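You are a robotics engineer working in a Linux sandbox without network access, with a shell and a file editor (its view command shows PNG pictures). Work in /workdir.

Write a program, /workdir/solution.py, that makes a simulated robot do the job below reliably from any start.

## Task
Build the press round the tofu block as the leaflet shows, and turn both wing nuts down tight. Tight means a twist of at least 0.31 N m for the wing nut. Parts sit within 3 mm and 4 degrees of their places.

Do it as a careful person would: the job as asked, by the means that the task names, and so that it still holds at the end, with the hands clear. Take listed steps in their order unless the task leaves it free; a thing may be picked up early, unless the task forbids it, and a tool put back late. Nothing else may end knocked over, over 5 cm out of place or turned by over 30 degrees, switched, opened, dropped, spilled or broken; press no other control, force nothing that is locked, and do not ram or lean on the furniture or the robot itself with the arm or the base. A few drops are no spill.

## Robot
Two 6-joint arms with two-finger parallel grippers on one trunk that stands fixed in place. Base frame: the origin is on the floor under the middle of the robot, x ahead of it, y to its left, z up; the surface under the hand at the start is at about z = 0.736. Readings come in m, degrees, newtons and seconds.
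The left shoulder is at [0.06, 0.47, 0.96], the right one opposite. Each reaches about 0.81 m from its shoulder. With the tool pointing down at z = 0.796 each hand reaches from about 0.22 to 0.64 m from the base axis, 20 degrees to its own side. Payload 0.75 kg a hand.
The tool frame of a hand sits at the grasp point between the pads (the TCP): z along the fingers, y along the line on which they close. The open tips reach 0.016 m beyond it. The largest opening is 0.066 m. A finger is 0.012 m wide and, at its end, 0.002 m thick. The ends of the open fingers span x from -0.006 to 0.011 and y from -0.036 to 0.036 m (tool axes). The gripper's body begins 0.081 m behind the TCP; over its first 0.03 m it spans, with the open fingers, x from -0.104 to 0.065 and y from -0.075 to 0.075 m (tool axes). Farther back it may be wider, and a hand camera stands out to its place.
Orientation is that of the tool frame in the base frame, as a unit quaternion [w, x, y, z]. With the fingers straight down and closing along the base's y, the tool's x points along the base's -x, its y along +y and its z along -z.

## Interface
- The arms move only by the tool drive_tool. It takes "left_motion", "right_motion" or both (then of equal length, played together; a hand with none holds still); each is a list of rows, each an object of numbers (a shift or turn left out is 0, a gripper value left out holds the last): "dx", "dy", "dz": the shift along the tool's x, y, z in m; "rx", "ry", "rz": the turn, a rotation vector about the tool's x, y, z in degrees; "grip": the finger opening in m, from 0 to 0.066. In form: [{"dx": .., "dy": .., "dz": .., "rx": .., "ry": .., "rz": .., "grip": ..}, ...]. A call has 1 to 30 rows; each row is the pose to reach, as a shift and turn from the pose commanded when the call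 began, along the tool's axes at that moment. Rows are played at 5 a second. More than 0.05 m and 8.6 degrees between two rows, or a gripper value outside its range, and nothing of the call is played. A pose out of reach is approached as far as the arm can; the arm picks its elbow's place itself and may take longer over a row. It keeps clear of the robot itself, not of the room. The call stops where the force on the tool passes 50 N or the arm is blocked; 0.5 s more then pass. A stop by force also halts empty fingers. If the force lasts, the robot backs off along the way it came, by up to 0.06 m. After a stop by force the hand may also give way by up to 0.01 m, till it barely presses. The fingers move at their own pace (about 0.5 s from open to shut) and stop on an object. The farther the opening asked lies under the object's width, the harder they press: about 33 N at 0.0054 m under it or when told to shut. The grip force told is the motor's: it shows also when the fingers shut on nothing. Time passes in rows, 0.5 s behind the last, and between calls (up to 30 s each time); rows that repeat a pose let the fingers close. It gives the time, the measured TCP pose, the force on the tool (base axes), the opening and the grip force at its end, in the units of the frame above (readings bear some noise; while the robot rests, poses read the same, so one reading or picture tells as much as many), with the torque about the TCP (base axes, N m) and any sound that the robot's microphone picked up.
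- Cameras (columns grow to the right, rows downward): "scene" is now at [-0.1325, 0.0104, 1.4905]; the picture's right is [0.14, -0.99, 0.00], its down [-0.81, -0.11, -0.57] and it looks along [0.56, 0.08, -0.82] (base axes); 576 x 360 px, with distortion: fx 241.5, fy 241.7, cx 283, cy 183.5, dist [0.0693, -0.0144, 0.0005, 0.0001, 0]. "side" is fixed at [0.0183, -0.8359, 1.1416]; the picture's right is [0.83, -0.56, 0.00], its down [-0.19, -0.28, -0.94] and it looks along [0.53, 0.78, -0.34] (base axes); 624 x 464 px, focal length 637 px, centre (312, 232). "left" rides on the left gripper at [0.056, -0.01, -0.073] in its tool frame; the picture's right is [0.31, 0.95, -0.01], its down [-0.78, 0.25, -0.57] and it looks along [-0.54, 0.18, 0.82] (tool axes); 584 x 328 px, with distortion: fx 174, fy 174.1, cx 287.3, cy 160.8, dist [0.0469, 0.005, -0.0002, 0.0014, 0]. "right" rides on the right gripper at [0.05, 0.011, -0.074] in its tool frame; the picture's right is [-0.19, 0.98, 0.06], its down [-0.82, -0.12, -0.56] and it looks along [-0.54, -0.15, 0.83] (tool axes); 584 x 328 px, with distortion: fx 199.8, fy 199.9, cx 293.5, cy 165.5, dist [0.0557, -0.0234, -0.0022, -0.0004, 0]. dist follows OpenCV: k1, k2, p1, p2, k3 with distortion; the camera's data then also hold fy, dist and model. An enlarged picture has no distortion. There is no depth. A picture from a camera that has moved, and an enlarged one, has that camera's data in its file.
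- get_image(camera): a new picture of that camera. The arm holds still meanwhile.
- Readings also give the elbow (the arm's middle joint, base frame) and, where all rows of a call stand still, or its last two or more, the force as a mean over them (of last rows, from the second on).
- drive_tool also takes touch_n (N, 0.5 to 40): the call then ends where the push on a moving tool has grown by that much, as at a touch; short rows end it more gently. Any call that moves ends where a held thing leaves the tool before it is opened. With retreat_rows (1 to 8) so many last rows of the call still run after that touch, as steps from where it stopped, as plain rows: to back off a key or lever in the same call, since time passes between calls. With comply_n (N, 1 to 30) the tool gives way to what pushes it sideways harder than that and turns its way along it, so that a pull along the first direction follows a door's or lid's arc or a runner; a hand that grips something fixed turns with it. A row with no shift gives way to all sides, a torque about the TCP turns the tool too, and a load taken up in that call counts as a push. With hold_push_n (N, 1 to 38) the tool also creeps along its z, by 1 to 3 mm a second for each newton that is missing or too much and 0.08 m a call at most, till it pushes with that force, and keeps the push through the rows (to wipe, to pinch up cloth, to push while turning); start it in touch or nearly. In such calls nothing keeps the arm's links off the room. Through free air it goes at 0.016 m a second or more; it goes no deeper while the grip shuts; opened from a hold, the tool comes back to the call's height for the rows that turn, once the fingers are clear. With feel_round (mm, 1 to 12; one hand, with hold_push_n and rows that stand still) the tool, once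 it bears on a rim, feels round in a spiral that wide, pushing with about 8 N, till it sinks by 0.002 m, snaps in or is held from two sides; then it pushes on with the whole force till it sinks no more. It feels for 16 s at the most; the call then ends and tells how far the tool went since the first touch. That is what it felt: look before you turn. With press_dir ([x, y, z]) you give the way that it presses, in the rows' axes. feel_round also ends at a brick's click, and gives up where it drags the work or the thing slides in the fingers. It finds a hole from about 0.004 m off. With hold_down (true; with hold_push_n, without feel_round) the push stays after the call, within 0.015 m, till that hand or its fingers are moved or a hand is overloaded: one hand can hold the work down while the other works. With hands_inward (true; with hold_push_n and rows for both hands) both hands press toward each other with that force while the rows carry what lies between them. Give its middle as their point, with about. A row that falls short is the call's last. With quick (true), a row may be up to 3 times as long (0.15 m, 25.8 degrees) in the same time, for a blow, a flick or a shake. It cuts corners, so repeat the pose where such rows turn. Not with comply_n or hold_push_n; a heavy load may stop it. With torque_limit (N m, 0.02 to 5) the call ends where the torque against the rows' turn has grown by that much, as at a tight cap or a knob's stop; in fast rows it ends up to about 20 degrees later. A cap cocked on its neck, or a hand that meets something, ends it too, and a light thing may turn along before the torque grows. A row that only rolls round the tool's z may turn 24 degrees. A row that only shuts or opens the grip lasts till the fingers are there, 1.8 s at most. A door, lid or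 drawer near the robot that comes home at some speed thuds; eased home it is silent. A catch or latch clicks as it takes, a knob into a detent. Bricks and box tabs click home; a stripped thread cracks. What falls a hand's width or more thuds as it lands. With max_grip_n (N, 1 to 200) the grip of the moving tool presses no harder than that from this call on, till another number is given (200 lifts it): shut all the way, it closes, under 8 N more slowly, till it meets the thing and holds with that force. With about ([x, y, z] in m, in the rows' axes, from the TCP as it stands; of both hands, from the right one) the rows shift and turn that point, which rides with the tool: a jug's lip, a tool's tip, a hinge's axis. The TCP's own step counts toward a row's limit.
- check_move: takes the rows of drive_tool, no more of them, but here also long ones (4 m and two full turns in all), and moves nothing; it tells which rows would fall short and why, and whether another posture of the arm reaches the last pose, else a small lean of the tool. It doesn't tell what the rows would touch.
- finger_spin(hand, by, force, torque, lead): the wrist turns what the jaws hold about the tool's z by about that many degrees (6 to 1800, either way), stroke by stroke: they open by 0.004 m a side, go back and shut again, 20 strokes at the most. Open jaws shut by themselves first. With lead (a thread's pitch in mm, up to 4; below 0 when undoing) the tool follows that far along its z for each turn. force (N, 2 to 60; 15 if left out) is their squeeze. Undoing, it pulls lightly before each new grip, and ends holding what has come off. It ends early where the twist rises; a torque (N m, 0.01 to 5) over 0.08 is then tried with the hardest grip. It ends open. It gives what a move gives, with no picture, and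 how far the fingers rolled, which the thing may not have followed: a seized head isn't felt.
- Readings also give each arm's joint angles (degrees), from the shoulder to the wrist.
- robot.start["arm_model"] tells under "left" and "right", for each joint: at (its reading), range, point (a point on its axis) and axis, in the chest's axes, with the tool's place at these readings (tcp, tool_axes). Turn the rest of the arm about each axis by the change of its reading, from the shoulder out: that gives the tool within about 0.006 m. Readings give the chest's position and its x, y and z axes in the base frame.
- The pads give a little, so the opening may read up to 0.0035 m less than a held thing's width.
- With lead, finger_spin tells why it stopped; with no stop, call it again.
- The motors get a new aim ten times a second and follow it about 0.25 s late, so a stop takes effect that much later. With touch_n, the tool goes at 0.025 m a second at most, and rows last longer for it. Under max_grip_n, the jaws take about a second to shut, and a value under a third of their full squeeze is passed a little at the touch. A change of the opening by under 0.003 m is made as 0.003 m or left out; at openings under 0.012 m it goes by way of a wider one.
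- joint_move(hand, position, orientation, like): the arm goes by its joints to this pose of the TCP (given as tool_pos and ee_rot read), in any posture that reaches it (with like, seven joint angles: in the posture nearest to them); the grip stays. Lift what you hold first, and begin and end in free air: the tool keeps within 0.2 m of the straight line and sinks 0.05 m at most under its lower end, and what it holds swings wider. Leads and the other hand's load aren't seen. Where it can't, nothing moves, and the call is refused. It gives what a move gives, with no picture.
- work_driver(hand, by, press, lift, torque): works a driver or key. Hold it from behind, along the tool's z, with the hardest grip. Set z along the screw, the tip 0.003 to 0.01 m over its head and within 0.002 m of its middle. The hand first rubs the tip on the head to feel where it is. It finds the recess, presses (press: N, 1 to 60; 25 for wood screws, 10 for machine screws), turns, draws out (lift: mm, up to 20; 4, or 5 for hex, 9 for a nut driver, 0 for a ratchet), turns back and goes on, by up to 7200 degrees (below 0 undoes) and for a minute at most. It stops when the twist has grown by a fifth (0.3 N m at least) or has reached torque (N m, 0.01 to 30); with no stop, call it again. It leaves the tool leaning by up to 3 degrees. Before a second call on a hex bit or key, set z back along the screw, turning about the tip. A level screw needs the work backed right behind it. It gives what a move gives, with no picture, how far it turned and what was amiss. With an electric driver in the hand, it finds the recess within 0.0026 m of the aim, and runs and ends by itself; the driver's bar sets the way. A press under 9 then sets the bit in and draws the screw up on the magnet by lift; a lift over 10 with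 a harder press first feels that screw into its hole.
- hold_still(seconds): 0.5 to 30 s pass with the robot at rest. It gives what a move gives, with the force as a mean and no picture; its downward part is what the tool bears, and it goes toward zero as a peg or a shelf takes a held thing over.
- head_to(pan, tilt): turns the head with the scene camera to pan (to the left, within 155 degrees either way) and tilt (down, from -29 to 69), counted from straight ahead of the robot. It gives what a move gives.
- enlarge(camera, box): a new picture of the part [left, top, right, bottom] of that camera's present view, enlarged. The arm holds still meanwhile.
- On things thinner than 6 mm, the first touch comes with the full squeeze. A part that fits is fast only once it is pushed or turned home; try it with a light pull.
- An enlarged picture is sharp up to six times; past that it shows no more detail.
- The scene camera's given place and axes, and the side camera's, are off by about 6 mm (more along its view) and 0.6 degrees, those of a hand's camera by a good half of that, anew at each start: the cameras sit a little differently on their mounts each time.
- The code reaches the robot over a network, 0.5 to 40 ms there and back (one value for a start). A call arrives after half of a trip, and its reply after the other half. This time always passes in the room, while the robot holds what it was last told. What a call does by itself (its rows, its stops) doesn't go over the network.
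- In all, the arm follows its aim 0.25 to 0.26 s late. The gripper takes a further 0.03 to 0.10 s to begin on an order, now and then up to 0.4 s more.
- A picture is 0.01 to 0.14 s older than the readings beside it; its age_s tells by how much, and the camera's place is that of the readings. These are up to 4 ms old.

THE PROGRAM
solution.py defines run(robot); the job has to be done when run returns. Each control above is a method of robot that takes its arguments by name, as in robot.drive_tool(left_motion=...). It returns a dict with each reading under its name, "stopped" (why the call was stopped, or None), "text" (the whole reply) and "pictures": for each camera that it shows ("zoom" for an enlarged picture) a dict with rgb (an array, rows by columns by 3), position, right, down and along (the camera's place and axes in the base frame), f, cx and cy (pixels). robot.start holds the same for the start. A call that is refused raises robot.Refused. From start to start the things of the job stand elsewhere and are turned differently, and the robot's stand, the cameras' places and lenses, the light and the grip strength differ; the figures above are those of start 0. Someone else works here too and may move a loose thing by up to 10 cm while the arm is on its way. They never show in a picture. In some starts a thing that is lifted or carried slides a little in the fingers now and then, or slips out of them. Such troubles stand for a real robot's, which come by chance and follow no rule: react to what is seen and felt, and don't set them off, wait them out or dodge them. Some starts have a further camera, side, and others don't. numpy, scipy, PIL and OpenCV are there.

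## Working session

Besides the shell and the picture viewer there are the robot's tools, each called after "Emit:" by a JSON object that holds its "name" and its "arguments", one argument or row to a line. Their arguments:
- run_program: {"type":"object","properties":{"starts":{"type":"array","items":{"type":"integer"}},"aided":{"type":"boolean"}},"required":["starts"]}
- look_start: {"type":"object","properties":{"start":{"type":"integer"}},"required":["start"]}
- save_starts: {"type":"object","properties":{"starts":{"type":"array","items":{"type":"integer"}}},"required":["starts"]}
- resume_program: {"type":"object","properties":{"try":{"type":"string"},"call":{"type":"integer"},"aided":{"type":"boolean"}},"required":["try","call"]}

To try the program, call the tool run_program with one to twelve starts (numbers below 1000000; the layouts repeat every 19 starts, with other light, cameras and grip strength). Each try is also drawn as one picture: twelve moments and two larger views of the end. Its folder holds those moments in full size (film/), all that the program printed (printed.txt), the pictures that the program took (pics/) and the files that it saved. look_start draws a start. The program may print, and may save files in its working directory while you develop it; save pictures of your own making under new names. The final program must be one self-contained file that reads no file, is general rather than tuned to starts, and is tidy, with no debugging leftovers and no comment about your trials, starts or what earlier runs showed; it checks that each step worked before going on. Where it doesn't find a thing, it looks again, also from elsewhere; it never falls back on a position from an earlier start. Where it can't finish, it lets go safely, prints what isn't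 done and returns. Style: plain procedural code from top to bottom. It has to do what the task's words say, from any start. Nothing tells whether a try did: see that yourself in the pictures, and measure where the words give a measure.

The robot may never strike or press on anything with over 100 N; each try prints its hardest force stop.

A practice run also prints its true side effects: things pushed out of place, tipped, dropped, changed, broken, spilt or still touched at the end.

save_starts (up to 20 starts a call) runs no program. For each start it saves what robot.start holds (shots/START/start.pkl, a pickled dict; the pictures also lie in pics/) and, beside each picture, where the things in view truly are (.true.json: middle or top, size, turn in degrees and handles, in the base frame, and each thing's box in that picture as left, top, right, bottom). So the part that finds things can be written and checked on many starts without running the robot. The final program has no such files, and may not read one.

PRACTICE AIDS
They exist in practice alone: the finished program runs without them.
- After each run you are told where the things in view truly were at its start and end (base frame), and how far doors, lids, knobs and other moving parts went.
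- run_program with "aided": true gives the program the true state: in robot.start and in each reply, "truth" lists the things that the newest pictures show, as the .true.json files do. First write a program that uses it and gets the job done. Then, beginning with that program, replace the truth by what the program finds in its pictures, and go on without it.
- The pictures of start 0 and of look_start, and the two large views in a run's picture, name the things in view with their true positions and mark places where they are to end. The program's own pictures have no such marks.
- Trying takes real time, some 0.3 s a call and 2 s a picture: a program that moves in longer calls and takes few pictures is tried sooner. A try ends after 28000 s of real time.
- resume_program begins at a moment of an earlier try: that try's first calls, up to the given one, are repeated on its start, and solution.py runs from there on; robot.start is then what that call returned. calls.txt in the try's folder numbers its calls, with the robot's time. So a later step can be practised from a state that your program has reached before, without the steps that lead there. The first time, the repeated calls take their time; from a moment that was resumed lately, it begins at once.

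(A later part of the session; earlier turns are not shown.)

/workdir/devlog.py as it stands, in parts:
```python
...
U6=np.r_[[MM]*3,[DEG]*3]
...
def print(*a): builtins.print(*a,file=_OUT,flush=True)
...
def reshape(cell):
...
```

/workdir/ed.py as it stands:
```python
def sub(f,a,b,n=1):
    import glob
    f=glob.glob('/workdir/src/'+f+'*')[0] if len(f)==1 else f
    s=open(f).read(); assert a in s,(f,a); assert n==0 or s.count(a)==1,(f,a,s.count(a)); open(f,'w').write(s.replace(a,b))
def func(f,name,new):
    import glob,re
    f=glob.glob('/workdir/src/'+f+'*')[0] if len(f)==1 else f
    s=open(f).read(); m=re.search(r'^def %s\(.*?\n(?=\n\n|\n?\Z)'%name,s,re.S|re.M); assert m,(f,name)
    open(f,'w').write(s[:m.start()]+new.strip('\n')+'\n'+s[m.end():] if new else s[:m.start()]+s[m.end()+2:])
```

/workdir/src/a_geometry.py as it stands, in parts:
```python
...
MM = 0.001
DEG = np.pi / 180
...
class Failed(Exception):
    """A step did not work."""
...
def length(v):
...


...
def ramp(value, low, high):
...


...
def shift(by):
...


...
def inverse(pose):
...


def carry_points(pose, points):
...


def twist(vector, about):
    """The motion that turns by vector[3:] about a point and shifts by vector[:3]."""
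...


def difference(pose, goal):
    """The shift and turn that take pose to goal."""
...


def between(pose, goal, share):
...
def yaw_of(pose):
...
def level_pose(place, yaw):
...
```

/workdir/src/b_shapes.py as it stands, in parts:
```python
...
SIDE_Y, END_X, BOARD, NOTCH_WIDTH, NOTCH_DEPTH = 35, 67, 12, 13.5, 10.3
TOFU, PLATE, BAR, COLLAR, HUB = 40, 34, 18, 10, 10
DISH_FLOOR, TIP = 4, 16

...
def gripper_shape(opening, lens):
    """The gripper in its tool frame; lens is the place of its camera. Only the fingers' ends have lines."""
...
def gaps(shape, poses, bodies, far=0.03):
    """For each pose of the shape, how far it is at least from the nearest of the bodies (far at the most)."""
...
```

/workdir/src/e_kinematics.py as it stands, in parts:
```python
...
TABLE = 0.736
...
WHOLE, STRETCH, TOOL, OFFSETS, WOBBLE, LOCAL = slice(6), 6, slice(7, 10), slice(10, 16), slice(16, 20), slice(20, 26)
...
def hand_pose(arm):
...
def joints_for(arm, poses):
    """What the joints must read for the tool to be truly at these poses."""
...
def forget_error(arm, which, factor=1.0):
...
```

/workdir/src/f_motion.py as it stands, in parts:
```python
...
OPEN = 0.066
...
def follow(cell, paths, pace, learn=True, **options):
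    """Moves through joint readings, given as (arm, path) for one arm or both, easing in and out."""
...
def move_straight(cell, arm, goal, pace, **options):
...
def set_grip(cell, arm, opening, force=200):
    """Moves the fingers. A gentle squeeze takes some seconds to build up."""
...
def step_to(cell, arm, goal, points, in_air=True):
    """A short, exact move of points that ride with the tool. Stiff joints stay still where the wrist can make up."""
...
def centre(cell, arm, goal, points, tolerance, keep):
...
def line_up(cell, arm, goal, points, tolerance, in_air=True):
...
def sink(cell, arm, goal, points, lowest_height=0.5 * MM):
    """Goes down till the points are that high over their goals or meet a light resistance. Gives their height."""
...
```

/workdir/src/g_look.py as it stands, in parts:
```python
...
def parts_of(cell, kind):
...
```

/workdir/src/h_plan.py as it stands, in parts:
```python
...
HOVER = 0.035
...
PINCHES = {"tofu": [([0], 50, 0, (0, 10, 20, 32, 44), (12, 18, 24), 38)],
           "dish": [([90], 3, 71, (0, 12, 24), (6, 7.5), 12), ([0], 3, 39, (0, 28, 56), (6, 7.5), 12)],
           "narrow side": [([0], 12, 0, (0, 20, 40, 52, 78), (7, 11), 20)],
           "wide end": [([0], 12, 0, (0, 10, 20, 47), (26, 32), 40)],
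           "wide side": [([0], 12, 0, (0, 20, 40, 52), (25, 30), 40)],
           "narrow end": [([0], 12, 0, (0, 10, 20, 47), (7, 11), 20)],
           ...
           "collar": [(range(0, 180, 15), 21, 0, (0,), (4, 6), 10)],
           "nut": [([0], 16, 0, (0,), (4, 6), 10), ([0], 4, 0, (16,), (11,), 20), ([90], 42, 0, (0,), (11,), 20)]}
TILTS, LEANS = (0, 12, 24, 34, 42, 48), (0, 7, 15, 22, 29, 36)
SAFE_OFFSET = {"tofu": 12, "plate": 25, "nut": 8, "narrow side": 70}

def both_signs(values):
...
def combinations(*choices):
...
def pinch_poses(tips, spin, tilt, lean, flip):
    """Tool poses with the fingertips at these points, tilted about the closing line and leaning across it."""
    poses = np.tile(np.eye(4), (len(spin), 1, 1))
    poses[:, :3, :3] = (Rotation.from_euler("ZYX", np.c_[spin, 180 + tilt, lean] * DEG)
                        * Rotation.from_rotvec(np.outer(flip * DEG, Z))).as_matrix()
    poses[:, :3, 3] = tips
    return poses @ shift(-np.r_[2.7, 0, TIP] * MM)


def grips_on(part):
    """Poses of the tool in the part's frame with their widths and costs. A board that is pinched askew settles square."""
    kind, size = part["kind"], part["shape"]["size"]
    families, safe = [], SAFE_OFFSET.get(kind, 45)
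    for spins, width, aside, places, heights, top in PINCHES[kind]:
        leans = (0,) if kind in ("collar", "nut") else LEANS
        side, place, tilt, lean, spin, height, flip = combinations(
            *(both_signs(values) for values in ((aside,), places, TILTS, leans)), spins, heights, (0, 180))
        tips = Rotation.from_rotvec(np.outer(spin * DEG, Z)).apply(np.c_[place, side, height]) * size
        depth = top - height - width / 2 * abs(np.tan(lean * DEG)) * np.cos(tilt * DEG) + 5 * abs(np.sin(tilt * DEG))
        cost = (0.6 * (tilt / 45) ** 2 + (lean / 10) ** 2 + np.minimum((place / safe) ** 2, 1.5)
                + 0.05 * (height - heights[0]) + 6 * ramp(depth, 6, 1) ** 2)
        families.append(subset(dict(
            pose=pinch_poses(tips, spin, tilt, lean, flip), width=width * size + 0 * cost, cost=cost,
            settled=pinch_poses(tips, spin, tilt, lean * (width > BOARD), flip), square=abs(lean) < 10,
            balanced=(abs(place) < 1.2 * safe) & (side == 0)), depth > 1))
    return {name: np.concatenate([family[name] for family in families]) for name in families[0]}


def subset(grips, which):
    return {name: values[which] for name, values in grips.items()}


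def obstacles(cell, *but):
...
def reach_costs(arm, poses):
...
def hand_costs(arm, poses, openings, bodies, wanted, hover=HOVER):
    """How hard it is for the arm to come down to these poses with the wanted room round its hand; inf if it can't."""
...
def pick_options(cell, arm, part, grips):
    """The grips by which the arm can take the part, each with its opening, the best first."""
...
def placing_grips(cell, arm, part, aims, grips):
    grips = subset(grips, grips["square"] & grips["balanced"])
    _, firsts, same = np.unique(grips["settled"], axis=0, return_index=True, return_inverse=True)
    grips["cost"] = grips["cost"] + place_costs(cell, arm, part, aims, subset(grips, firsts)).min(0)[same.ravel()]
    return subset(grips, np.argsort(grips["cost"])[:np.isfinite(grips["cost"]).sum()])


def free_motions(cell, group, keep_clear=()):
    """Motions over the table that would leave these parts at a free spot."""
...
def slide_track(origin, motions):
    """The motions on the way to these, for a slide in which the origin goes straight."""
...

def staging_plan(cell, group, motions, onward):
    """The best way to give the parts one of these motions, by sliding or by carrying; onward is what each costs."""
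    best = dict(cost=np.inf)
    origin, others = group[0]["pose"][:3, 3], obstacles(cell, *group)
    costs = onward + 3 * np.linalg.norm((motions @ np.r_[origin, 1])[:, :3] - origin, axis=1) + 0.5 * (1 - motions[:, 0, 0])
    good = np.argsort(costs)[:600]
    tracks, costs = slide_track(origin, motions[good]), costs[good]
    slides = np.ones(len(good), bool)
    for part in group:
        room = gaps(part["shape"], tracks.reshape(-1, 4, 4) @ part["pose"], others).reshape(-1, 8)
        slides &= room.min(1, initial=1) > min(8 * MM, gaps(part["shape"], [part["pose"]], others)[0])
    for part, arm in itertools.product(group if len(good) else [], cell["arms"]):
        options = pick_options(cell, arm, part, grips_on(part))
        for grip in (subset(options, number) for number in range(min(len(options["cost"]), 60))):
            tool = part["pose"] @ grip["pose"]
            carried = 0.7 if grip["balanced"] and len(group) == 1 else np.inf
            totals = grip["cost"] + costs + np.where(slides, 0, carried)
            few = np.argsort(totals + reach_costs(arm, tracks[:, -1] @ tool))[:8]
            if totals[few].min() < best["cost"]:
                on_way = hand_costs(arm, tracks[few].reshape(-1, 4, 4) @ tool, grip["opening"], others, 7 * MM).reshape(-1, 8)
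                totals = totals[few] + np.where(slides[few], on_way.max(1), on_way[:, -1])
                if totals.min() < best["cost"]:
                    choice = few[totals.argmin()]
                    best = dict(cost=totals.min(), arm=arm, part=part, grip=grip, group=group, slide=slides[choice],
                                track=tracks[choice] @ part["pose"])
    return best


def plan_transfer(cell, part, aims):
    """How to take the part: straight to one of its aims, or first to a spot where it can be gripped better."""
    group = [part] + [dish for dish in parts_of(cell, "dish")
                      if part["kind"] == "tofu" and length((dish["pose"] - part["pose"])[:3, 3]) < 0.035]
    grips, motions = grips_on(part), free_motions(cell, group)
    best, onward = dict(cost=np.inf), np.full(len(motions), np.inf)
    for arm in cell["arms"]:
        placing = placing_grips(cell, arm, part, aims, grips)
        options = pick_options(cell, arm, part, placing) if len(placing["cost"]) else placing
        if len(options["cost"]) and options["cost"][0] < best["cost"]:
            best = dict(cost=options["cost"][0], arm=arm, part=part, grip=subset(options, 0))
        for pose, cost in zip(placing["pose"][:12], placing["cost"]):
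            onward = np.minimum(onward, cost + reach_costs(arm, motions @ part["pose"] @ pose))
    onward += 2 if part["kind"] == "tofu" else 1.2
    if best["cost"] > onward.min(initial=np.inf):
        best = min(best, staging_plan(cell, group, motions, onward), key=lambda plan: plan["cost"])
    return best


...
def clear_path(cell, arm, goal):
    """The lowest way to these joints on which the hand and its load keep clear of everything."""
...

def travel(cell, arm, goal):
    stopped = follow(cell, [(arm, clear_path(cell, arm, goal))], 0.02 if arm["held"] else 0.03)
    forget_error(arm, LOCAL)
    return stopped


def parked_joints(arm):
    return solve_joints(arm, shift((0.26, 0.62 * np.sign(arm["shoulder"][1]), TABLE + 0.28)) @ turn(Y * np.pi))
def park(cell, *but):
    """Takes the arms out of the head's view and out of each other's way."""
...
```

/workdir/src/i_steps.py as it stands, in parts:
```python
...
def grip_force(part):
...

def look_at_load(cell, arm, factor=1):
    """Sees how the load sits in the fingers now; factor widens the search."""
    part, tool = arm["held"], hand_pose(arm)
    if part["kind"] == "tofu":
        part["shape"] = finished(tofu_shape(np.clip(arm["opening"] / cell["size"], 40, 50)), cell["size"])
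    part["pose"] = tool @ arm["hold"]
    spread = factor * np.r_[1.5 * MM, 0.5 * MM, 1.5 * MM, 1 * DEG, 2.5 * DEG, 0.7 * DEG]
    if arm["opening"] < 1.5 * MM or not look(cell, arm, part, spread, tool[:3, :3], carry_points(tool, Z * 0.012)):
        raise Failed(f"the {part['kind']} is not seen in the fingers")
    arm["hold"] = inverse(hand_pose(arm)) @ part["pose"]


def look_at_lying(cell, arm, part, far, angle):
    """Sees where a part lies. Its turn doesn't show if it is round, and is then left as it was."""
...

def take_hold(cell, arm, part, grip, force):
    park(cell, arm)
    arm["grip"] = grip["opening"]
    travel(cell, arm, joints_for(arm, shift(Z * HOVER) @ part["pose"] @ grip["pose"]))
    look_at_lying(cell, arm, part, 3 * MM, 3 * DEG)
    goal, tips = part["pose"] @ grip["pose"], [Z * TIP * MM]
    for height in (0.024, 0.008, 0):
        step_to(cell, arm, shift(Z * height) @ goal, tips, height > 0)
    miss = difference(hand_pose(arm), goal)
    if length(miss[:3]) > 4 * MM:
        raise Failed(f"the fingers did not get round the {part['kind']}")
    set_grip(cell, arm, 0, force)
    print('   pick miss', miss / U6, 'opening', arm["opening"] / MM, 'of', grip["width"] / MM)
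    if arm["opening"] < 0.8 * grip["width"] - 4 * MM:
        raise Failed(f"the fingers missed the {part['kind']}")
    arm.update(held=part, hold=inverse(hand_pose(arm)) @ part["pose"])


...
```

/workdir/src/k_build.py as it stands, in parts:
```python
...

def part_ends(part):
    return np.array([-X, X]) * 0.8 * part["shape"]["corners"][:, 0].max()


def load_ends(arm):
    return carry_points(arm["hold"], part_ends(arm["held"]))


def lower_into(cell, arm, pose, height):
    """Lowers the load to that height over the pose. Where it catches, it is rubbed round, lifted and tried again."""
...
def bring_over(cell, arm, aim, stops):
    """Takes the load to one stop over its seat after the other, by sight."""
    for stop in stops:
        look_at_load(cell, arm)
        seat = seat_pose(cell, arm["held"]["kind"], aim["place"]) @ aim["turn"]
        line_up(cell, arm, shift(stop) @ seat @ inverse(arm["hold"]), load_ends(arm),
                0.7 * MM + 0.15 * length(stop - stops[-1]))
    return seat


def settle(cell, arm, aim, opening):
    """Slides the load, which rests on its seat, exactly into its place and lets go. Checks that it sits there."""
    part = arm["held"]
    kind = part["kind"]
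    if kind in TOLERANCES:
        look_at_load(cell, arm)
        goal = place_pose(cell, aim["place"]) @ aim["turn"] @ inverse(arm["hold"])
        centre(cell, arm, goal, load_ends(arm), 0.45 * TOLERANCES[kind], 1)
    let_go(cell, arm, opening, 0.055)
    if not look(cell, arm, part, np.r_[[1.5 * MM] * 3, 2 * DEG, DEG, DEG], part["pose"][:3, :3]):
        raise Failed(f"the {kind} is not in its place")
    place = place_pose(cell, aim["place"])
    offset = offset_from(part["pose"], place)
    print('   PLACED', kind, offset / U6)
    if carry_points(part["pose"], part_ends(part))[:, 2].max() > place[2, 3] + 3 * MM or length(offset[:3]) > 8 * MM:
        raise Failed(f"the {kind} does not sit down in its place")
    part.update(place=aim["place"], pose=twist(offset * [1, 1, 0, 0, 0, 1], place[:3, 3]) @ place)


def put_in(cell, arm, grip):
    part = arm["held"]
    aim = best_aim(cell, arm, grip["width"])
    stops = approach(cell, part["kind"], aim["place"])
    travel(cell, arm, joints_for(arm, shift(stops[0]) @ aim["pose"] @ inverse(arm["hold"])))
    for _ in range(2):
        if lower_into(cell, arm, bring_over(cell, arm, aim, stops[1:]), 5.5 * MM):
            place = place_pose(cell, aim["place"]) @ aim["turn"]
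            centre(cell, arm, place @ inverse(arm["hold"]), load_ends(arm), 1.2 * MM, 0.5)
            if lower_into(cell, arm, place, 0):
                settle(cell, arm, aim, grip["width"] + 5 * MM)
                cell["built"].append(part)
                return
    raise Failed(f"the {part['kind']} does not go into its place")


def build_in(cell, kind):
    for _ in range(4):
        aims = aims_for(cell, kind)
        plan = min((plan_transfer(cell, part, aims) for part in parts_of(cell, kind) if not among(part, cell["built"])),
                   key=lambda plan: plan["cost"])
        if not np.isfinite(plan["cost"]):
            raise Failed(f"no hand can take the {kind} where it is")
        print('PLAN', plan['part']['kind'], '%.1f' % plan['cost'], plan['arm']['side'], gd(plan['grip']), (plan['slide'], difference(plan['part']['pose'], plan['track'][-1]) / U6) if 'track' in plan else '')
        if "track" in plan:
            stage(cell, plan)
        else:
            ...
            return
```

```bash
cd /workdir; cat runs/020_start0/out.txt | cut -c1-200 | head -40; for r in 016_start0 017_start0 018_start0; do echo == $r; grep -v "centre\|sink" runs/$r/out.txt 2>/dev/null | cut -c1-180 | head -28; done
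```

```text
   TRUE base [0.459, -0.061, 0.808] -88.0
  checkpoint 32
blockers [] [ 0.4 -0.   0.7]
  [36] look base m 0.97/354 views 0.91 0.98 hand [ 0.   0.3 -0.3  0.   0.1  0. ] moved [-0.1 -0.1  0.   0.   0.  -0.1]
  [41] look base m 0.96/276 views 0.93 0.97 hand [ 0.4 -0.  -0.  -0.  -0.1 -0. ] moved [-0.   0.2  0.   0.   0.   0. ]
[-0.5  1.6  2.8 -0.2 -0.4  0.1]
[-3.1  0.2  1.9 -0.   0.2  0. ]
  [50] look base m 0.98/267 views 0.97 1.00 hand [ 0.2  0.1 -0.  -0.  -0.1 -0. ] moved [ 0.7 -0.9  0.   0.   0.   0.7]
   TRUE base [0.352, -0.043, 0.808] -90.0
  checkpoint 54
PLAN dish 3.8 right at [-73.  25.   6.] tilt -0 lean -34 w3 o13 (np.True_, array([-127.,  -12.,    0.,    0.,    0.,  -15.]))
  [57] look dish m 0.97/160 views 0.88 0.94 hand [ 0.1  0.8  0.4  0.  -0.   0.1] moved [ 0.1 -2.6  0.   0.   0.  -0.7]
   pick miss [-0.5 -0.8 -1.4 -0.6 -0.  -0.4] opening 2.4 of 3.0900000000000007
  [66] look tofu m 0.71/138 views 0.81 0.90 hand [-0.1 -0.1 -0.2 -0.2 -0.   0.1] moved [ 6.3 -3.8  0.   0.   0.  -4.7]
  [66] look tofu m 0.71/138 views 0.81 0.90 hand [-0.1 -0.1 -0.2 -0.2 -0.   0.1] moved [ 6.4 -3.8  0.   0.   0.  -4.7]
  [68] look dish m 0.90/152 views 0.82 0.90 hand [ 0.  -0.1 -0.   0.  -0.   0. ] moved [ 2.5 -1.1  0.   0.   0.  -2. ]
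PLAN tofu 0.1 right at [ 0.  0. 12.] tilt 12 lean 0 w52 o66 
  [71] look tofu m 0.89/201 views 0.89 0.93 hand [ 0.4  0.1  0.1 -0.   0.   0.1] moved [ 2.6  7.8  0.   0.   0.  -2.3]
      grip 45.6 4.2
      grip 45.3 4.5
      grip 45.3 4.3
      grip 45.3 3.9
      grip 45.3 4.4
      grip 45.6 4.3
   pick miss [ 0.4  0.3  1.1  0.3 -0.  -0.1] opening 45.6 of 51.56062959449596
  [83] look tofu m 0.11/192 views 0.44 0.80 hand [-0.1  0.1 -0.6 -0.  -0.  -0.1] moved [-0.4  1.2 -0.1  0.3  0.7  2.6]
  [83] look tofu m 0.94/168 views 0.93 0.95 hand [ 0.1 -0.  -0.3 -0.1 -0.  -0. ] moved [  0.7   1.2 -25.4  -1.4  -1.2   0.2]
   aim (0, 0, 26, 0) 0.0
  [86] look tofu m 0.96/152 views 0.94 0.95 hand [ 0.3  0.3 -0.5 -0.1  0.   0. ] moved [ 0.   0.  -0.1  0.   0.6  0. ]
  [87] STOP drive_tool stopped in row 7 (right hand): the held thing left the tool; the commanded pose is now the measured one
      centre [ 1.4  0.9  3.2  0.2 -0.3  0.2] 2.2
      centre [-0.4 -0.9  3.  -0.3  0.3  0.2] 1.5
== 016_start0
  checkpoint 31
blockers [] [ 0.4 -0.   0.7]
  [35] look base m 0.97/355 views 0.92 0.97 hand [-0.1  0.1 -0.2  0.   0.1  0. ] moved [-0.  -0.1  0.   0.   0.  -0. ]
  [40] look base m 0.97/275 views 0.94 0.97 hand [ 0.7  0.1  0.2 -0.  -0.1 -0. ] moved [0.  0.1 0.  0.  0.  0. ]
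[-0.2  1.9  2.1 -0.2 -0.4 -0.1]
[-3.1 -0.6  0.9 -0.2 -0.1  0.2]
  [49] look base m 0.95/262 views 0.93 0.99 hand [ 0.  -0.2 -0.1 -0.  -0.  -0. ] moved [ 0.9 -1.2  0.   0.   0.   1. ]
  checkpoint 52
PLAN dish 8.7 right at [ 0. 36.  7.] tilt 12 lean -22 w3 o13 (np.True_, array([-99.9, -35.8,   0. ,   0. ,   0. , -15. ]))
  [56] look dish m 0.80/100 views 0.78 0.95 hand [ 0.8  0.4  0.3 -0.1 -0.   0.1] moved [ 1.  -0.1  0.   0.   0.  -4.4]
   pick miss [ 0.4  0.3  1.1  0.  -0.1 -0. ] opening 3.3 of 2.79
  [65] look tofu m 0.78/115 views 0.79 0.95 hand [ 0.3  0.7  0.2 -0.2  0.1 -0.1] moved [-0.4  0.7  0.   0.   0.  -1. ]
  [67] look dish m 0.80/98 views 0.80 0.93 hand [ 0.1  0.   0.1 -0.1  0.1  0. ] moved [-0.2 -0.2  0.   0.   0.  -2.1]
PLAN tofu 0.1 right at [ 0.  0. 12.] tilt 12 lean 0 w52 o66 
  [70] look tofu m 0.97/161 views 0.97 0.94 hand [-0.1 -0.3 -0.2 -0.1  0.  -0. ] moved [ 8.7 -0.4  0.   0.   0.  -1.1]
   pick miss [-0.1  0.2  2.2  0.1 -0.1 -0.1] opening 50.7 of 51.567567829886634
  [78] look tofu m 0.08/194 views 0.33 0.79 hand [ 0.4 -0.5  0.3 -0.   0.1 -0. ] moved [ 0.2  1.6  0.1  2.1 -0.1  0.4]
  [80] look tofu m 0.96/153 views 0.95 0.96 hand [ 0.3 -0.3  0.2 -0.2  0.1 -0.1] moved [ -0.2   1.1 -27.6   1.    1.3  -0. ]
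   aim (0, 0, 26, 0) [0. 0. 0. 0. 0. 0.] 0.0
  [83] look tofu m 0.96/149 views 0.97 0.96 hand [ 0.4  0.  -0.4 -0.1 -0.1 -0. ] moved [-0.2  0.  -0.2  0.2 -1.5 -0.1]
      line [-2.7 -2.1 -6.2 -0.7  0.7 -0. ] 4.3
      line [-1.2 -1.4 -3.1 -0.4  0.3  0. ] 2.3
      line [ 0.4  0.5  2.8  0.3 -0.3  0. ] 1.1
  [88] look tofu m 0.96/146 views 0.93 0.97 hand [ 0.   0.1 -0.1 -0.  -0.   0.1] moved [-0.  -0.   0.   0.  -0.2 -0. ]
      line [-0.4  0.1  0.9 -0.  -0.1  0.1] 0.4
      lower 0.4 6 [-0.3  0.4 -0.1 -0.1 -0.1  0.1]
  [92] look tofu m 0.97/148 views 0.93 0.98 hand [-0. -0.  0.  0. -0. -0.] moved [-0.  -0.1  0.   0.2 -0.2  0. ]
   down [-0.1  0.3 -0.1  0.1 -0.3  0.1]
== 017_start0
== 018_start0
PLAN narrow side 1.4 left at [ 0.  0. 11.] tilt 0 lean 0 w12 o38 
  [100] look narrow side m 0.98/188 views 0.98 0.96 hand [ 0.6  0.2  0.1  0.1 -0.   0.1] moved [-0.1 -0.   0.   0.   0.   0.1]
   pick miss [ 0.4  0.1  1.2 -0.2 -0.3 -0. ] opening 11.1 of 12.376216279172791
  [107] look narrow side m 0.96/154 views 0.96 0.96 hand [-0.  -0.2 -0.2  0.1 -0.1 -0. ] moved [-0.4  0.3 -0.2 -0.   0.   0.1]
   aim (0, 35, 22, 0) [  0.    0.5   2.4   0.   35.9 176.4] 1.1946272341078588
  [111] look narrow side m 0.76/120 views 0.79 0.97 hand [-0.1  0.4 -0.2  0.  -0.   0. ] moved [ 0.1  0.  -0.2 -0.2  0.2 -0.1]
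      line [-0.9  1.2 -2.9  0.4  0.6  0.1] 1.9
      line [-0.8  2.6 -2.1  0.8  0.6  0.3] 3.3
      line [-0.  -0.2  1.6  0.   0.4 -0.1] 0.4
  [116] look narrow side m 0.77/84 views 0.78 0.99 hand [ 0.   0.2 -0.5  0.1 -0.   0. ] moved [-0.4 -0.1  0.5  0.6 -1.2  0.4]
      line [ 0.5 -0.4  1.9 -0.2 -0.1  0.3] 1.0
      lower 1.4 6 [-0.6  0.9  0.5  0.2  0.3  0.1]
      line [-0.5  0.4  0.3  0.1  0.3  0.1] 0.9
      line [-0.5  0.4  0.3  0.1  0.3  0.1] 0.9
      line [-0.5  0.4  0.3  0.1  0.3  0.1] 0.9
      line [-0.5  0.4  0.2  0.1  0.3  0.1] 0.9
      line [-0.6  0.2 -0.2  0.1  0.1 -0.1] 0.8
      line [-0.6  0.2 -0.2  0.1  0.1 -0.1] 0.8
  [126] look narrow side m 0.78/87 views 0.71 0.97 hand [-0.  -0.1  0.3 -0.   0.  -0. ] moved [ 0.2  0.  -0.2 -0.1 -0.6 -0.1]
   down [-0.3  0.1 -0.   0.  -0.5 -0.3]
  [130] look narrow side m 0.82/117 views 0.86 0.97 hand [ 0.3 -0.2 -0.   0.1  0.2  0. ] moved [-1.6  0.2  0.8  0.2 -0.5  0.1]
   PLACED narrow side [-1.6  0.3  0.7  0.2 -1.  -0.3]
   took 56
  checkpoint 130
PLAN narrow side 1.6 left at [80.  0.  7.] tilt 0 lean 0 w12 o38 
  [133] look narrow side m 0.99/201 views 0.91 0.98 hand [-0.2  0.2 -0.2  0.   0.1  0. ] moved [-0.1 -0.1  0.   0.   0.  -0. ]
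   pick miss [-1.3  1.2 -1.4  0.1  0.2  0.4] opening 11.4 of 12.376216279172791
  [140] look narrow side m 0.97/191 views 0.92 0.97 hand [ 0.3  0.1 -0.   0.   0.  -0. ] moved [ 1.7 -0.3 -0.3 -0.1 -0.6 -0.3]
```

```bash
cd /workdir; ls runs/019_start0 runs/020_start3 | head -40; tail -32 runs/019_start0/solution.py 2>/dev/null | cut -c1-220; cat runs/019_start0/out.txt | cut -c1-160 | tail -40; cat runs/020_start3/printed.txt | cut -c1-300 | tail -12
```

```text
runs/019_start0:
calls.txt
cell894.pkl
cell905.pkl
cell914.pkl
film
film.png
log.pkl
look873_0.jpg
look873_1.jpg
look873_2.jpg
look881_0.jpg
look881_1.jpg
look881_2.jpg
look885_0.jpg
look885_1.jpg
look885_2.jpg
look893_0.jpg
look893_1.jpg
look893_2.jpg
look905_0.jpg
look905_1.jpg
look905_2.jpg
look914_0.jpg
look914_1.jpg
look914_2.jpg
out.txt
pics
printed.txt
solution.py

runs/020_start3:
calls.txt
cell032.pkl
cell053.pkl
cell102.pkl
film
film.png
log.pkl
look035_0.jpg
    for p,s in zip(cell['parts'],cell['sizes']): p['shape']=finished(dish_shape(),s) if p['kind']=='dish' else cell['shapes'][p['kind']]
def begin(robot):
    robot=ROB[0]=Log(robot)
    if 'STATE' in globals():
        cell,pics=pickle.loads(zlib.decompress(base64.b64decode(STATE))); cell['robot']=robot; reshape(cell)
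        robot.start=dict(robot.start,pictures={k:dict(v,rgb=np.zeros(v['rgb'],np.uint8)) for k,v in pics.items()})
        return cell
    cell=survey(robot); save(cell); return cell
def gd(g):
    P=g['pose']; z=P[:3,2]; return 'at %s tilt %.0f lean %.0f w%.0f o%.0f'%((carry_points(P,[.0027,0,.016])/MM).round(),np.arctan2(z[0],-z[2])/DEG,np.arcsin(z[1])/DEG,g['width']/MM,g['opening']/MM)
CALL=867
STATE=b'eJztfHk4VevfvnmmkRQNUpGhRGWqZ5mHNJAGQmzjNs9knmUM2SgiUZIoQ0LxLBoQaZShhEimpCTNerf1bJ33e76dc3T9vn/83vd617muWGs/9nrudX8+n/v+PM/eJ5gppXAPHXEEUETjmEhuju4UE4ooceJua2lFiWNysLL2oMSxuZOdPR0srdwocXxOno4uPhtMLZzdrDY4ejp42JLc
def run(robot):
    cell=begin(robot); robot=cell['robot']; arm=cell['arms'][1]
    nut=min(parts_of(cell,'nut'),key=lambda p:p['pose'][0,3])
    g=grips_on(nut); g=subset(g,(g['pose'][:,2,2]<-.999)&(g['width']>.03)); g['pose']=g['settled']=g['pose']@shift(X*2.7*MM)
    grip=subset(pick_options(cell,arm,nut,g),0); say(gd(grip))
    pick_up(cell,arm,nut,grip); print(arm['hold'][:3,3]/MM)
    aims=aims_for(cell,'nut'); costs=place_costs(cell,arm,nut,aims,dict(settled=inverse(arm["hold"])[None], width=grip["width"]))[:, 0]
    j6=np.array([joints_for(arm,a['pose']@inverse(arm['hold']))[5] for a in aims]); aim=aims[(costs+j6*.3).argmin()]; print(costs,j6/DEG)
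    travel(cell,arm,joints_for(arm,shift(Z*.035)@aim['pose']@inverse(arm['hold'])))
    for h in (.022,.015):
        look_at_load(cell,arm); goal=seat_pose(cell,'nut',aim['place'])@aim['release']@inverse(arm['hold']); ends=carry_points(arm['hold'],part_ends(nut))
        line_up(cell,arm,shift(Z*h)@goal,ends,.7*MM,True)
    save(cell)
    for h in (.012,.010,.008,.006,.004):
        step_to(cell,arm,shift(Z*h)@goal,ends,False); print(h,difference(goal,hand_pose(arm))/U6)
    for r in (1,1.5,2): wiggle(cell,arm,ends,r*MM,1); print(r,difference(goal,hand_pose(arm))/U6)
    look_at_load(cell,arm); save(cell)
    for k in range(6):
        follow(cell,[(arm,[arm['joints']+np.r_[0,0,0,0,0,45*DEG]])],.02,False); print('turn',difference(goal,hand_pose(arm))[:3]/MM,arm['twist'],(arm['command']-arm['joints'])/DEG)
    look_at_load(cell,arm); save(cell)
at [ 0.  3. 11.] tilt 0 lean 0 w43 o66
  [873] look nut m 0.92/220 views 0.96 0.86 0.97 hand [ 0.   0.1 -0.1 -0.   0.1 -0. ] moved [-0.  -0.   0.   0.   0.  -0.1]
   pick miss [ 0.3 -0.5 -0.8 -0.1  0.2 -0.2] opening 42.3 of 43.31675697710477
  [881] look nut m 0.94/230 views 0.96 0.91 0.97 hand [ 0.1  0.2 -0.3 -0.1 -0.1 -0.1] moved [-0.8  0.4  1.1  0.5 -1.9  0.4]
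[ 0.1  0.1 26.9]
[0.  0.  0.  0.  0.  0.  0.  0.7 0.9 0.  0.  0.  inf inf inf inf inf inf inf inf inf inf inf inf] [  45.1   16.   -13.2  -42.4  -72.  -102.  -132.5 -163.4  165.
  [885] look nut m 0.74/229 views 0.68 0.61 0.65 hand [-0.6  0.3  0.3 -0.  -0.1 -0.1] moved [-0.1 -0.  -0.1  0.6 -1.1 -0. ]
      line [ 0.4  2.5  2.   0.6 -0.6  0.2] 2.9
      line [-0.2  1.8  0.7  0.3 -0.3  0.2] 1.9
      line [ 0.1  0.7  0.   0.2 -0.   0. ] 0.8
      line [ 0.8 -0.9  0.5 -0.2 -0.  -0.2] 1.3
      line [ 0.6 -0.  -0.8 -0.2  0.2 -0.2] 0.5
  [893] look nut m 0.75/219 views 0.69 0.61 0.66 hand [-0.2  0.  -0.1 -0.  -0.1 -0. ] moved [-0.1 -0.2 -0.3  0.8  0.5 -0.9]
      line [ 0.1  0.7 -0.7 -0.2  0.6  0.3] 0.6
  checkpoint 894
0.012 [ 0.   0.3 10.6 -0.1  0.3  0.4]
0.01 [-0.8 -0.2  8.8 -0.3  0.1  0.3]
0.008 [-0.4  0.1  7.9 -0.2  0.2  0.2]
0.006 [-0.4  0.1  7.9 -0.2  0.2  0.2]
0.004 [-0.3  0.1  7.8 -0.2  0.2  0.2]
1 [-0.3  0.1  7.8 -0.2  0.2 -0. ]
1.5 [-0.2  0.2  7.8 -0.3  0.2 -0.1]
2 [-0.1  0.3  7.7 -0.3  0.1 -0.3]
  [905] look nut m 0.78/209 views 0.71 0.65 0.64 hand [ 0. -0. -0. -0. -0. -0.] moved [-0.1  0.1 -0.1  0.2  0.7  0.7]
  checkpoint 905
turn [0.  0.2 7.4] -0.08130367042113074 [ 0.1  0.1 -0.4  0.2 -0.3  0.5]
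turn [ 0.4 -0.2  6.8] -0.10003605824461685 [ 0.3 -0.1 -0.3 -0.1 -0.3  0.5]
turn [ 0.6 -0.5  6.5] -0.07889182360502243 [ 0.4 -0.1 -0.3 -0.2 -0.2  0.3]
turn [ 0.5 -0.8  6.5] -0.10489368229643317 [ 0.4 -0.1 -0.3 -0.1 -0.2  0.6]
turn [ 0.  -1.   6.2] -0.10046890425128287 [ 0.3 -0.1 -0.4  0.1 -0.3  0.6]
turn [-0.6 -0.8  5.4] -0.10641091064479914 [ 0.3 -0.2 -0.4 -0.  -0.3  0.6]
  [914] look nut m 0.90/199 views 0.82 0.77 0.66 hand [ 0.2  0.4 -0.   0.  -0.   0. ] moved [-0.  -0.3  0.5  1.5 -1.4 -0.1]
  checkpoint 914
  File "solution.py", line 1808, in run
    t0=time.time(); build_in(cell,kind); park(cell); print('   took %.0f'%(time.time()-t0)); save(cell)
                    ~~~~~~~~^^^^^^^^^^^
  File "solution.py", line 1735, in build_in
    put_in(cell, plan["arm"], plan["grip"])
    ~~~~~~^^^^^^^^^^^^^^^^^^^^^^^^^^^^^^^^^
  File "solution.py", line 1709, in put_in
    aim = best_aim(cell, arm, grip["width"])
  File "solution.py", line 1671, in best_aim
    raise Failed(f"the {part['kind']} sits badly in the fingers")
<run_path>.Failed: the narrow side sits badly in the fingers
```

```bash
cd /workdir; cat > /tmp/e.py <<'EOF'
from ed import *
sub('h','"narrow side": [([0], 12, 0, (0, 20, 40, 52, 78), (7, 11), 20)],','"narrow side": [([0], 12, 0, (0, 20, 40, 52), (7, 11), 20), ([90], 11.25, 79.4, (0,), (12.5,), 20)],')
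sub('h','''"nut": [([0], 16, 0, (0,), (4, 6), 10), ([0], 4, 0, (16,), (11,), 20), ([90], 42, 0, (0,), (11,), 20)]}''',
'''"nut": [([-20, 0, 20], 16, 0, (0,), (4, 6), 10), ([90], WING_SPAN, 0, (0,), (9,), 20)]}''')
sub('b','DISH_FLOOR, TIP = 4, 16','WING_SPAN, DISH_FLOOR, TIP = 42, 4, 16')
sub('h','SAFE_OFFSET = {"tofu": 12, "plate": 25, "nut": 8, "narrow side": 70}','SAFE_OFFSET = {"tofu": 12, "plate": 25}\nFINGERTIP = np.r_[2.7, 0, TIP] * MM')
sub('h','return poses @ shift(-np.r_[2.7, 0, TIP] * MM)','return poses @ shift(-FINGERTIP)')
func('h','grips_on','''
def grips_on(part):
    """Poses of the tool in the part's frame with their widths and costs. A board pinched askew settles square."""
    kind, size = part["kind"], part["shape"]["size"]
    families, safe = [], SAFE_OFFSET.get(kind, 45)
    for spins, width, aside, places, heights, top in PINCHES[kind]:
        side, place, tilt, lean, spin, height, flip = combinations(
            *(both_signs(values) for values in ((aside,), places, TILTS, LEANS if len(places) > 1 else (0,))),
            spins, heights, (0, 180))
        tips = Rotation.from_rotvec(np.outer(spin * DEG, Z)).apply(np.c_[place, side, height]) * size
        depth = top - height - width / 2 * abs(np.tan(lean * DEG)) * np.cos(tilt * DEG) + 5 * abs(np.sin(tilt * DEG))
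        cost = (0.6 * (tilt / 45) ** 2 + (lean / 10) ** 2 + np.minimum((place / safe) ** 2, 1.5)
                + 0.05 * (height - heights[0]) + 6 * ramp(depth, 6, 1) ** 2)
        balanced = (abs(place) < 1.2 * safe) & (kind != "dish")
        coaxial = shift(X * FINGERTIP * (width == WING_SPAN))
        families.append(subset(dict(
            pose=pinch_poses(tips, spin, tilt, lean, flip) @ coaxial,
            settled=pinch_poses(tips, spin, tilt, lean * (width != BOARD), flip) @ coaxial,
            placing=(tilt == 0) & (width == WING_SPAN) if kind == "nut" else balanced & (abs(lean) < 10),
            balanced=balanced, width=width * size + 0 * cost, depth=depth * size, cost=cost), depth > 1))
    return {name: np.concatenate([family[name] for family in families]) for name in families[0]}
''')
sub('h','grips = subset(grips, grips["square"] & grips["balanced"])','grips = subset(grips, grips["placing"])')
func('h','staging_plan','''
def staging_plan(cell, group, motions, onward):
    """The best way to give the parts one of these motions by the last of them; onward is what each motion costs."""
    best, part = dict(cost=np.inf), group[-1]
    origin, others = group[0]["pose"][:3, 3], obstacles(cell, *group)
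    shifts = (motions @ np.r_[origin, 1])[:, :3] - origin
    costs = onward + 3 * np.linalg.norm(shifts, axis=1) + 0.5 * (1 - motions[:, 0, 0])
    good = np.argsort(costs)[:600]
    tracks, costs = slide_track(origin, motions[good]) @ part["pose"], costs[good]
    room = gaps(part["shape"], tracks.reshape(-1, 4, 4), others).reshape(-1, 8)
    slides = room.min(1, initial=1) > min(8 * MM, gaps(part["shape"], [part["pose"]], others)[0])
    for arm in cell["arms"] if len(good) else []:
        options = pick_options(cell, arm, part, grips_on(part))
        for grip in (subset(options, number) for number in range(min(len(options["cost"]), 80))):
            tools = tracks @ [between(grip["pose"], grip["settled"], share) for share in np.linspace(0, 1, 9)[1:]]
            totals = grip["cost"] + costs + np.where(slides, 0, 0.7 if grip["balanced"] else np.inf)
            few = np.argsort(totals + reach_costs(arm, tools[:, -1]))[:8]
            if totals[few].min() < best["cost"]:
                on_way = hand_costs(arm, tools[few].reshape(-1, 4, 4), grip["opening"], others, 7 * MM).reshape(-1, 8)
                sliding_too = slides[few] & (on_way.max(1) < on_way[:, -1] + 1 + grip["cost"])
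                totals = grip["cost"] + costs[few] + np.where(
                    sliding_too, on_way.max(1), on_way[:, -1] + (0.7 if grip["balanced"] else np.inf))
                if totals.min() < best["cost"]:
                    best = dict(cost=totals.min(), arm=arm, part=part, grip=grip, group=group,
                                slide=sliding_too[totals.argmin()], tools=tools[few[totals.argmin()]],
                                spot=tracks[few[totals.argmin()], -1])
    return best
''')
sub('h','''    group = [part] + [dish for dish in parts_of(cell, "dish")
                      if part["kind"] == "tofu" and length((dish["pose"] - part["pose"])[:3, 3]) < 0.035]
''','''    group = with_dish(cell, part)
''')
sub('h','def plan_transfer(','''def with_dish(cell, part):
    """The part, and its dish if it lies on one."""
    return [part] + [dish for dish in parts_of(cell, "dish")
                     if part["kind"] == "tofu" and length((dish["pose"] - part["pose"])[:3, 3]) < 0.035]


def plan_transfer(''')
s=open('/workdir/src/i_steps.py').read()
s=s[:s.index('def take_hold')]+'''def close_round(cell, arm, part, grip, force):
    """Comes down from above the part and shuts the fingers on it."""
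    goal, tips = part["pose"] @ grip["pose"], FINGERTIP + np.array([-Y, Y]) * grip["opening"] / 2
    line_up(cell, arm, shift(Z * min(grip["depth"] + 8 * MM, HOVER - 3 * MM)) @ goal, tips, 1.5 * MM)
    step_to(cell, arm, shift(Z * 5 * MM) @ goal, tips)
    sink(cell, arm, goal, tips, 1.2 * MM)
    centre(cell, arm, goal, tips, 1.2 * MM, 0.5)
    miss = difference(hand_pose(arm), goal)
    if length(miss[:3]) > 4 * MM:
        raise Failed(f"the fingers did not get round the {part['kind']}")
    set_grip(cell, arm, 0, force)
    print('   pick miss', miss / U6, 'opening', arm["opening"] / MM, 'of', grip["width"] / MM)
    if arm["opening"] < 0.8 * grip["width"] - 4 * MM:
        raise Failed(f"the fingers missed the {part['kind']}")
    arm.update(held=part, hold=inverse(hand_pose(arm)) @ part["pose"])


def take_hold(cell, arm, part, grip, force):
    park(cell, arm)
    arm["grip"] = grip["opening"]
    travel(cell, arm, joints_for(arm, shift(Z * HOVER) @ part["pose"] @ grip["pose"]))
    look_at_lying(cell, arm, part, 3 * MM, 3 * DEG)
    if not len(pick_options(cell, arm, part, subset(grip, None))["cost"]):
        raise Failed(f"the {part['kind']} has shifted")
    close_round(cell, arm, part, grip, force)


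def check_load(cell, arm, factor=1):
    """Looks at the load, and fails if it has slid so far that the fingers barely have it."""
    look_at_load(cell, arm, factor)
    if carry_points(inverse(arm["hold"]), FINGERTIP)[2] > arm["shallowest"]:
        raise Failed(f"the {arm['held']['kind']} has slid in the fingers")


def pick_up(cell, arm, part, grip):
    take_hold(cell, arm, part, grip, grip_force(part))
    arm["hold"] = inverse(grip["settled"]) @ grip["pose"] @ arm["hold"]
    arm["shallowest"] = carry_points(grip["pose"], FINGERTIP)[2] + 0.5 * grip["depth"] + 2 * MM
    move_straight(cell, arm, shift(Z * HOVER) @ hand_pose(arm), 8 * MM)
    forget_error(arm, LOCAL, 3)
    check_load(cell, arm, 2)


def open_wide(cell, arm):
    """Opens the fingers as far as there is room."""
    for opening in np.clip(arm["opening"] + np.r_[26, 16, 11, 8, 6] * MM, 0.013, OPEN):
        shape = gripper_shape(opening, arm["mount"][:3, 3])
        if gaps(shape, [hand_pose(arm)], obstacles(cell, arm["held"]))[0] > 2 * MM:
            break
    set_grip(cell, arm, opening)


def let_go(cell, arm, hover=HOVER):
    """Opens the fingers and draws them off along their faces."""
    part, pose = arm["held"], hand_pose(arm)
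    open_wide(cell, arm)
    if part:
        part.update(pose=pose @ arm["hold"], shape=cell["shapes"].get(part["kind"], part["shape"]))
    arm["held"] = None
    move_straight(cell, arm, shift(hover * (Z - pose[2, 1] * pose[:3, 1])) @ pose, 5 * MM)
    forget_error(arm, LOCAL, 3)


def set_down(cell, arm, spot):
    goal, ends = spot @ inverse(arm["hold"]), load_ends(arm)
    if not np.isfinite(reach_costs(arm, shift(Z * HOVER) @ goal)):
        raise Failed(f"the {arm['held']['kind']} sits badly in the fingers")
    travel(cell, arm, joints_for(arm, shift(Z * HOVER) @ goal))
    step_to(cell, arm, shift(Z * 8 * MM) @ goal, ends)
    sink(cell, arm, goal, ends)
    let_go(cell, arm)


def put_away(cell, arm):
    """Stands the load at a free spot, or the tofu on its dish."""
    part = arm["held"]
    if part["kind"] == "tofu":
        spots = np.array([dish["pose"] @ level_pose(Z * DISH_FLOOR * MM, yaw)
                          for dish in parts_of(cell, "dish") for yaw in (0, np.pi)]).reshape(-1, 4, 4)
    else:
        part["pose"] = level_pose(np.r_[part["pose"][:2, 3], TABLE], yaw_of(part["pose"]))
        spots = free_motions(cell, [part]) @ part["pose"]
    costs = hand_costs(arm, spots @ inverse(arm["hold"]), arm["opening"] + 0.02, obstacles(cell, part), 7 * MM)
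    costs += 3 * np.linalg.norm((spots - part["pose"])[:, :3, 3], axis=1)
    if not np.isfinite(costs.min(initial=np.inf)):
        raise Failed(f"the {part['kind']} can't be stood anywhere")
    set_down(cell, arm, spots[costs.argmin()])
    part["pose"] = spots[costs.argmin()]


def stage(cell, plan):
    """Slides or carries a part to another spot on the table."""
    arm, part, grip, spot = plan["arm"], plan["part"], plan["grip"], plan["spot"]
    if plan["slide"]:
        take_hold(cell, arm, part, grip, min(grip_force(part), 20))
        riders = [(other, inverse(part["pose"]) @ other["pose"]) for other in plan["group"]]
        follow(cell, [(arm, joints_for(arm, shift(Z * MM) @ plan["tools"]))], 6 * MM, False)
        let_go(cell, arm)
    else:
        pick_up(cell, arm, part, grip)
        riders = [(part, np.eye(4))]
        set_down(cell, arm, spot)
    moved = difference(spot, part["pose"]) * [1, 1, 0, 0, 0, 1]
    for other, offset in riders:
        other["pose"] = twist(moved, spot[:3, 3]) @ spot @ offset
    review(cell)


'''
open('/workdir/src/i_steps.py','w').write(s)
func('k','part_ends',''); func('k','load_ends','')
sub('i','def look_at_load(','''def part_ends(part):
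    return np.array([-X, X]) * 0.8 * part["shape"]["corners"][:, 0].max()


def load_ends(arm):
    return carry_points(arm["hold"], part_ends(arm["held"]))


def look_at_load(''')
func('h','travel','''
def travel(cell, arm, goal):
    stopped = follow(cell, [(arm, clear_path(cell, arm, goal))], 0.02 if arm["held"] else 0.03)
    forget_error(arm, LOCAL)
    if stopped:
        raise Failed(f"the {arm['side']} arm did not get there: {stopped}")
''')
sub('k','def settle(cell, arm, aim, opening):','def settle(cell, arm, aim):')
sub('k','let_go(cell, arm, opening, 0.055)','let_go(cell, arm, 0.055)')
sub('k','settle(cell, arm, aim, grip["width"] + 5 * MM)','settle(cell, arm, aim)')
sub('k','''    for stop in stops:
        look_at_load(cell, arm)''','''    for stop in stops:
        check_load(cell, arm)''')
sub('k','if "track" in plan:','if "spot" in plan:')
sub('k',"plan['track'][-1]) / U6) if 'track' in plan","plan['spot']) / U6) if 'spot' in plan")
EOF
python /tmp/e.py 2>&1 || (cd /workdir; PYTHONPATH=/workdir python /tmp/e.py); grep -n "track" src/k_build.py src/i_steps.py
```

```text
(no output)
```

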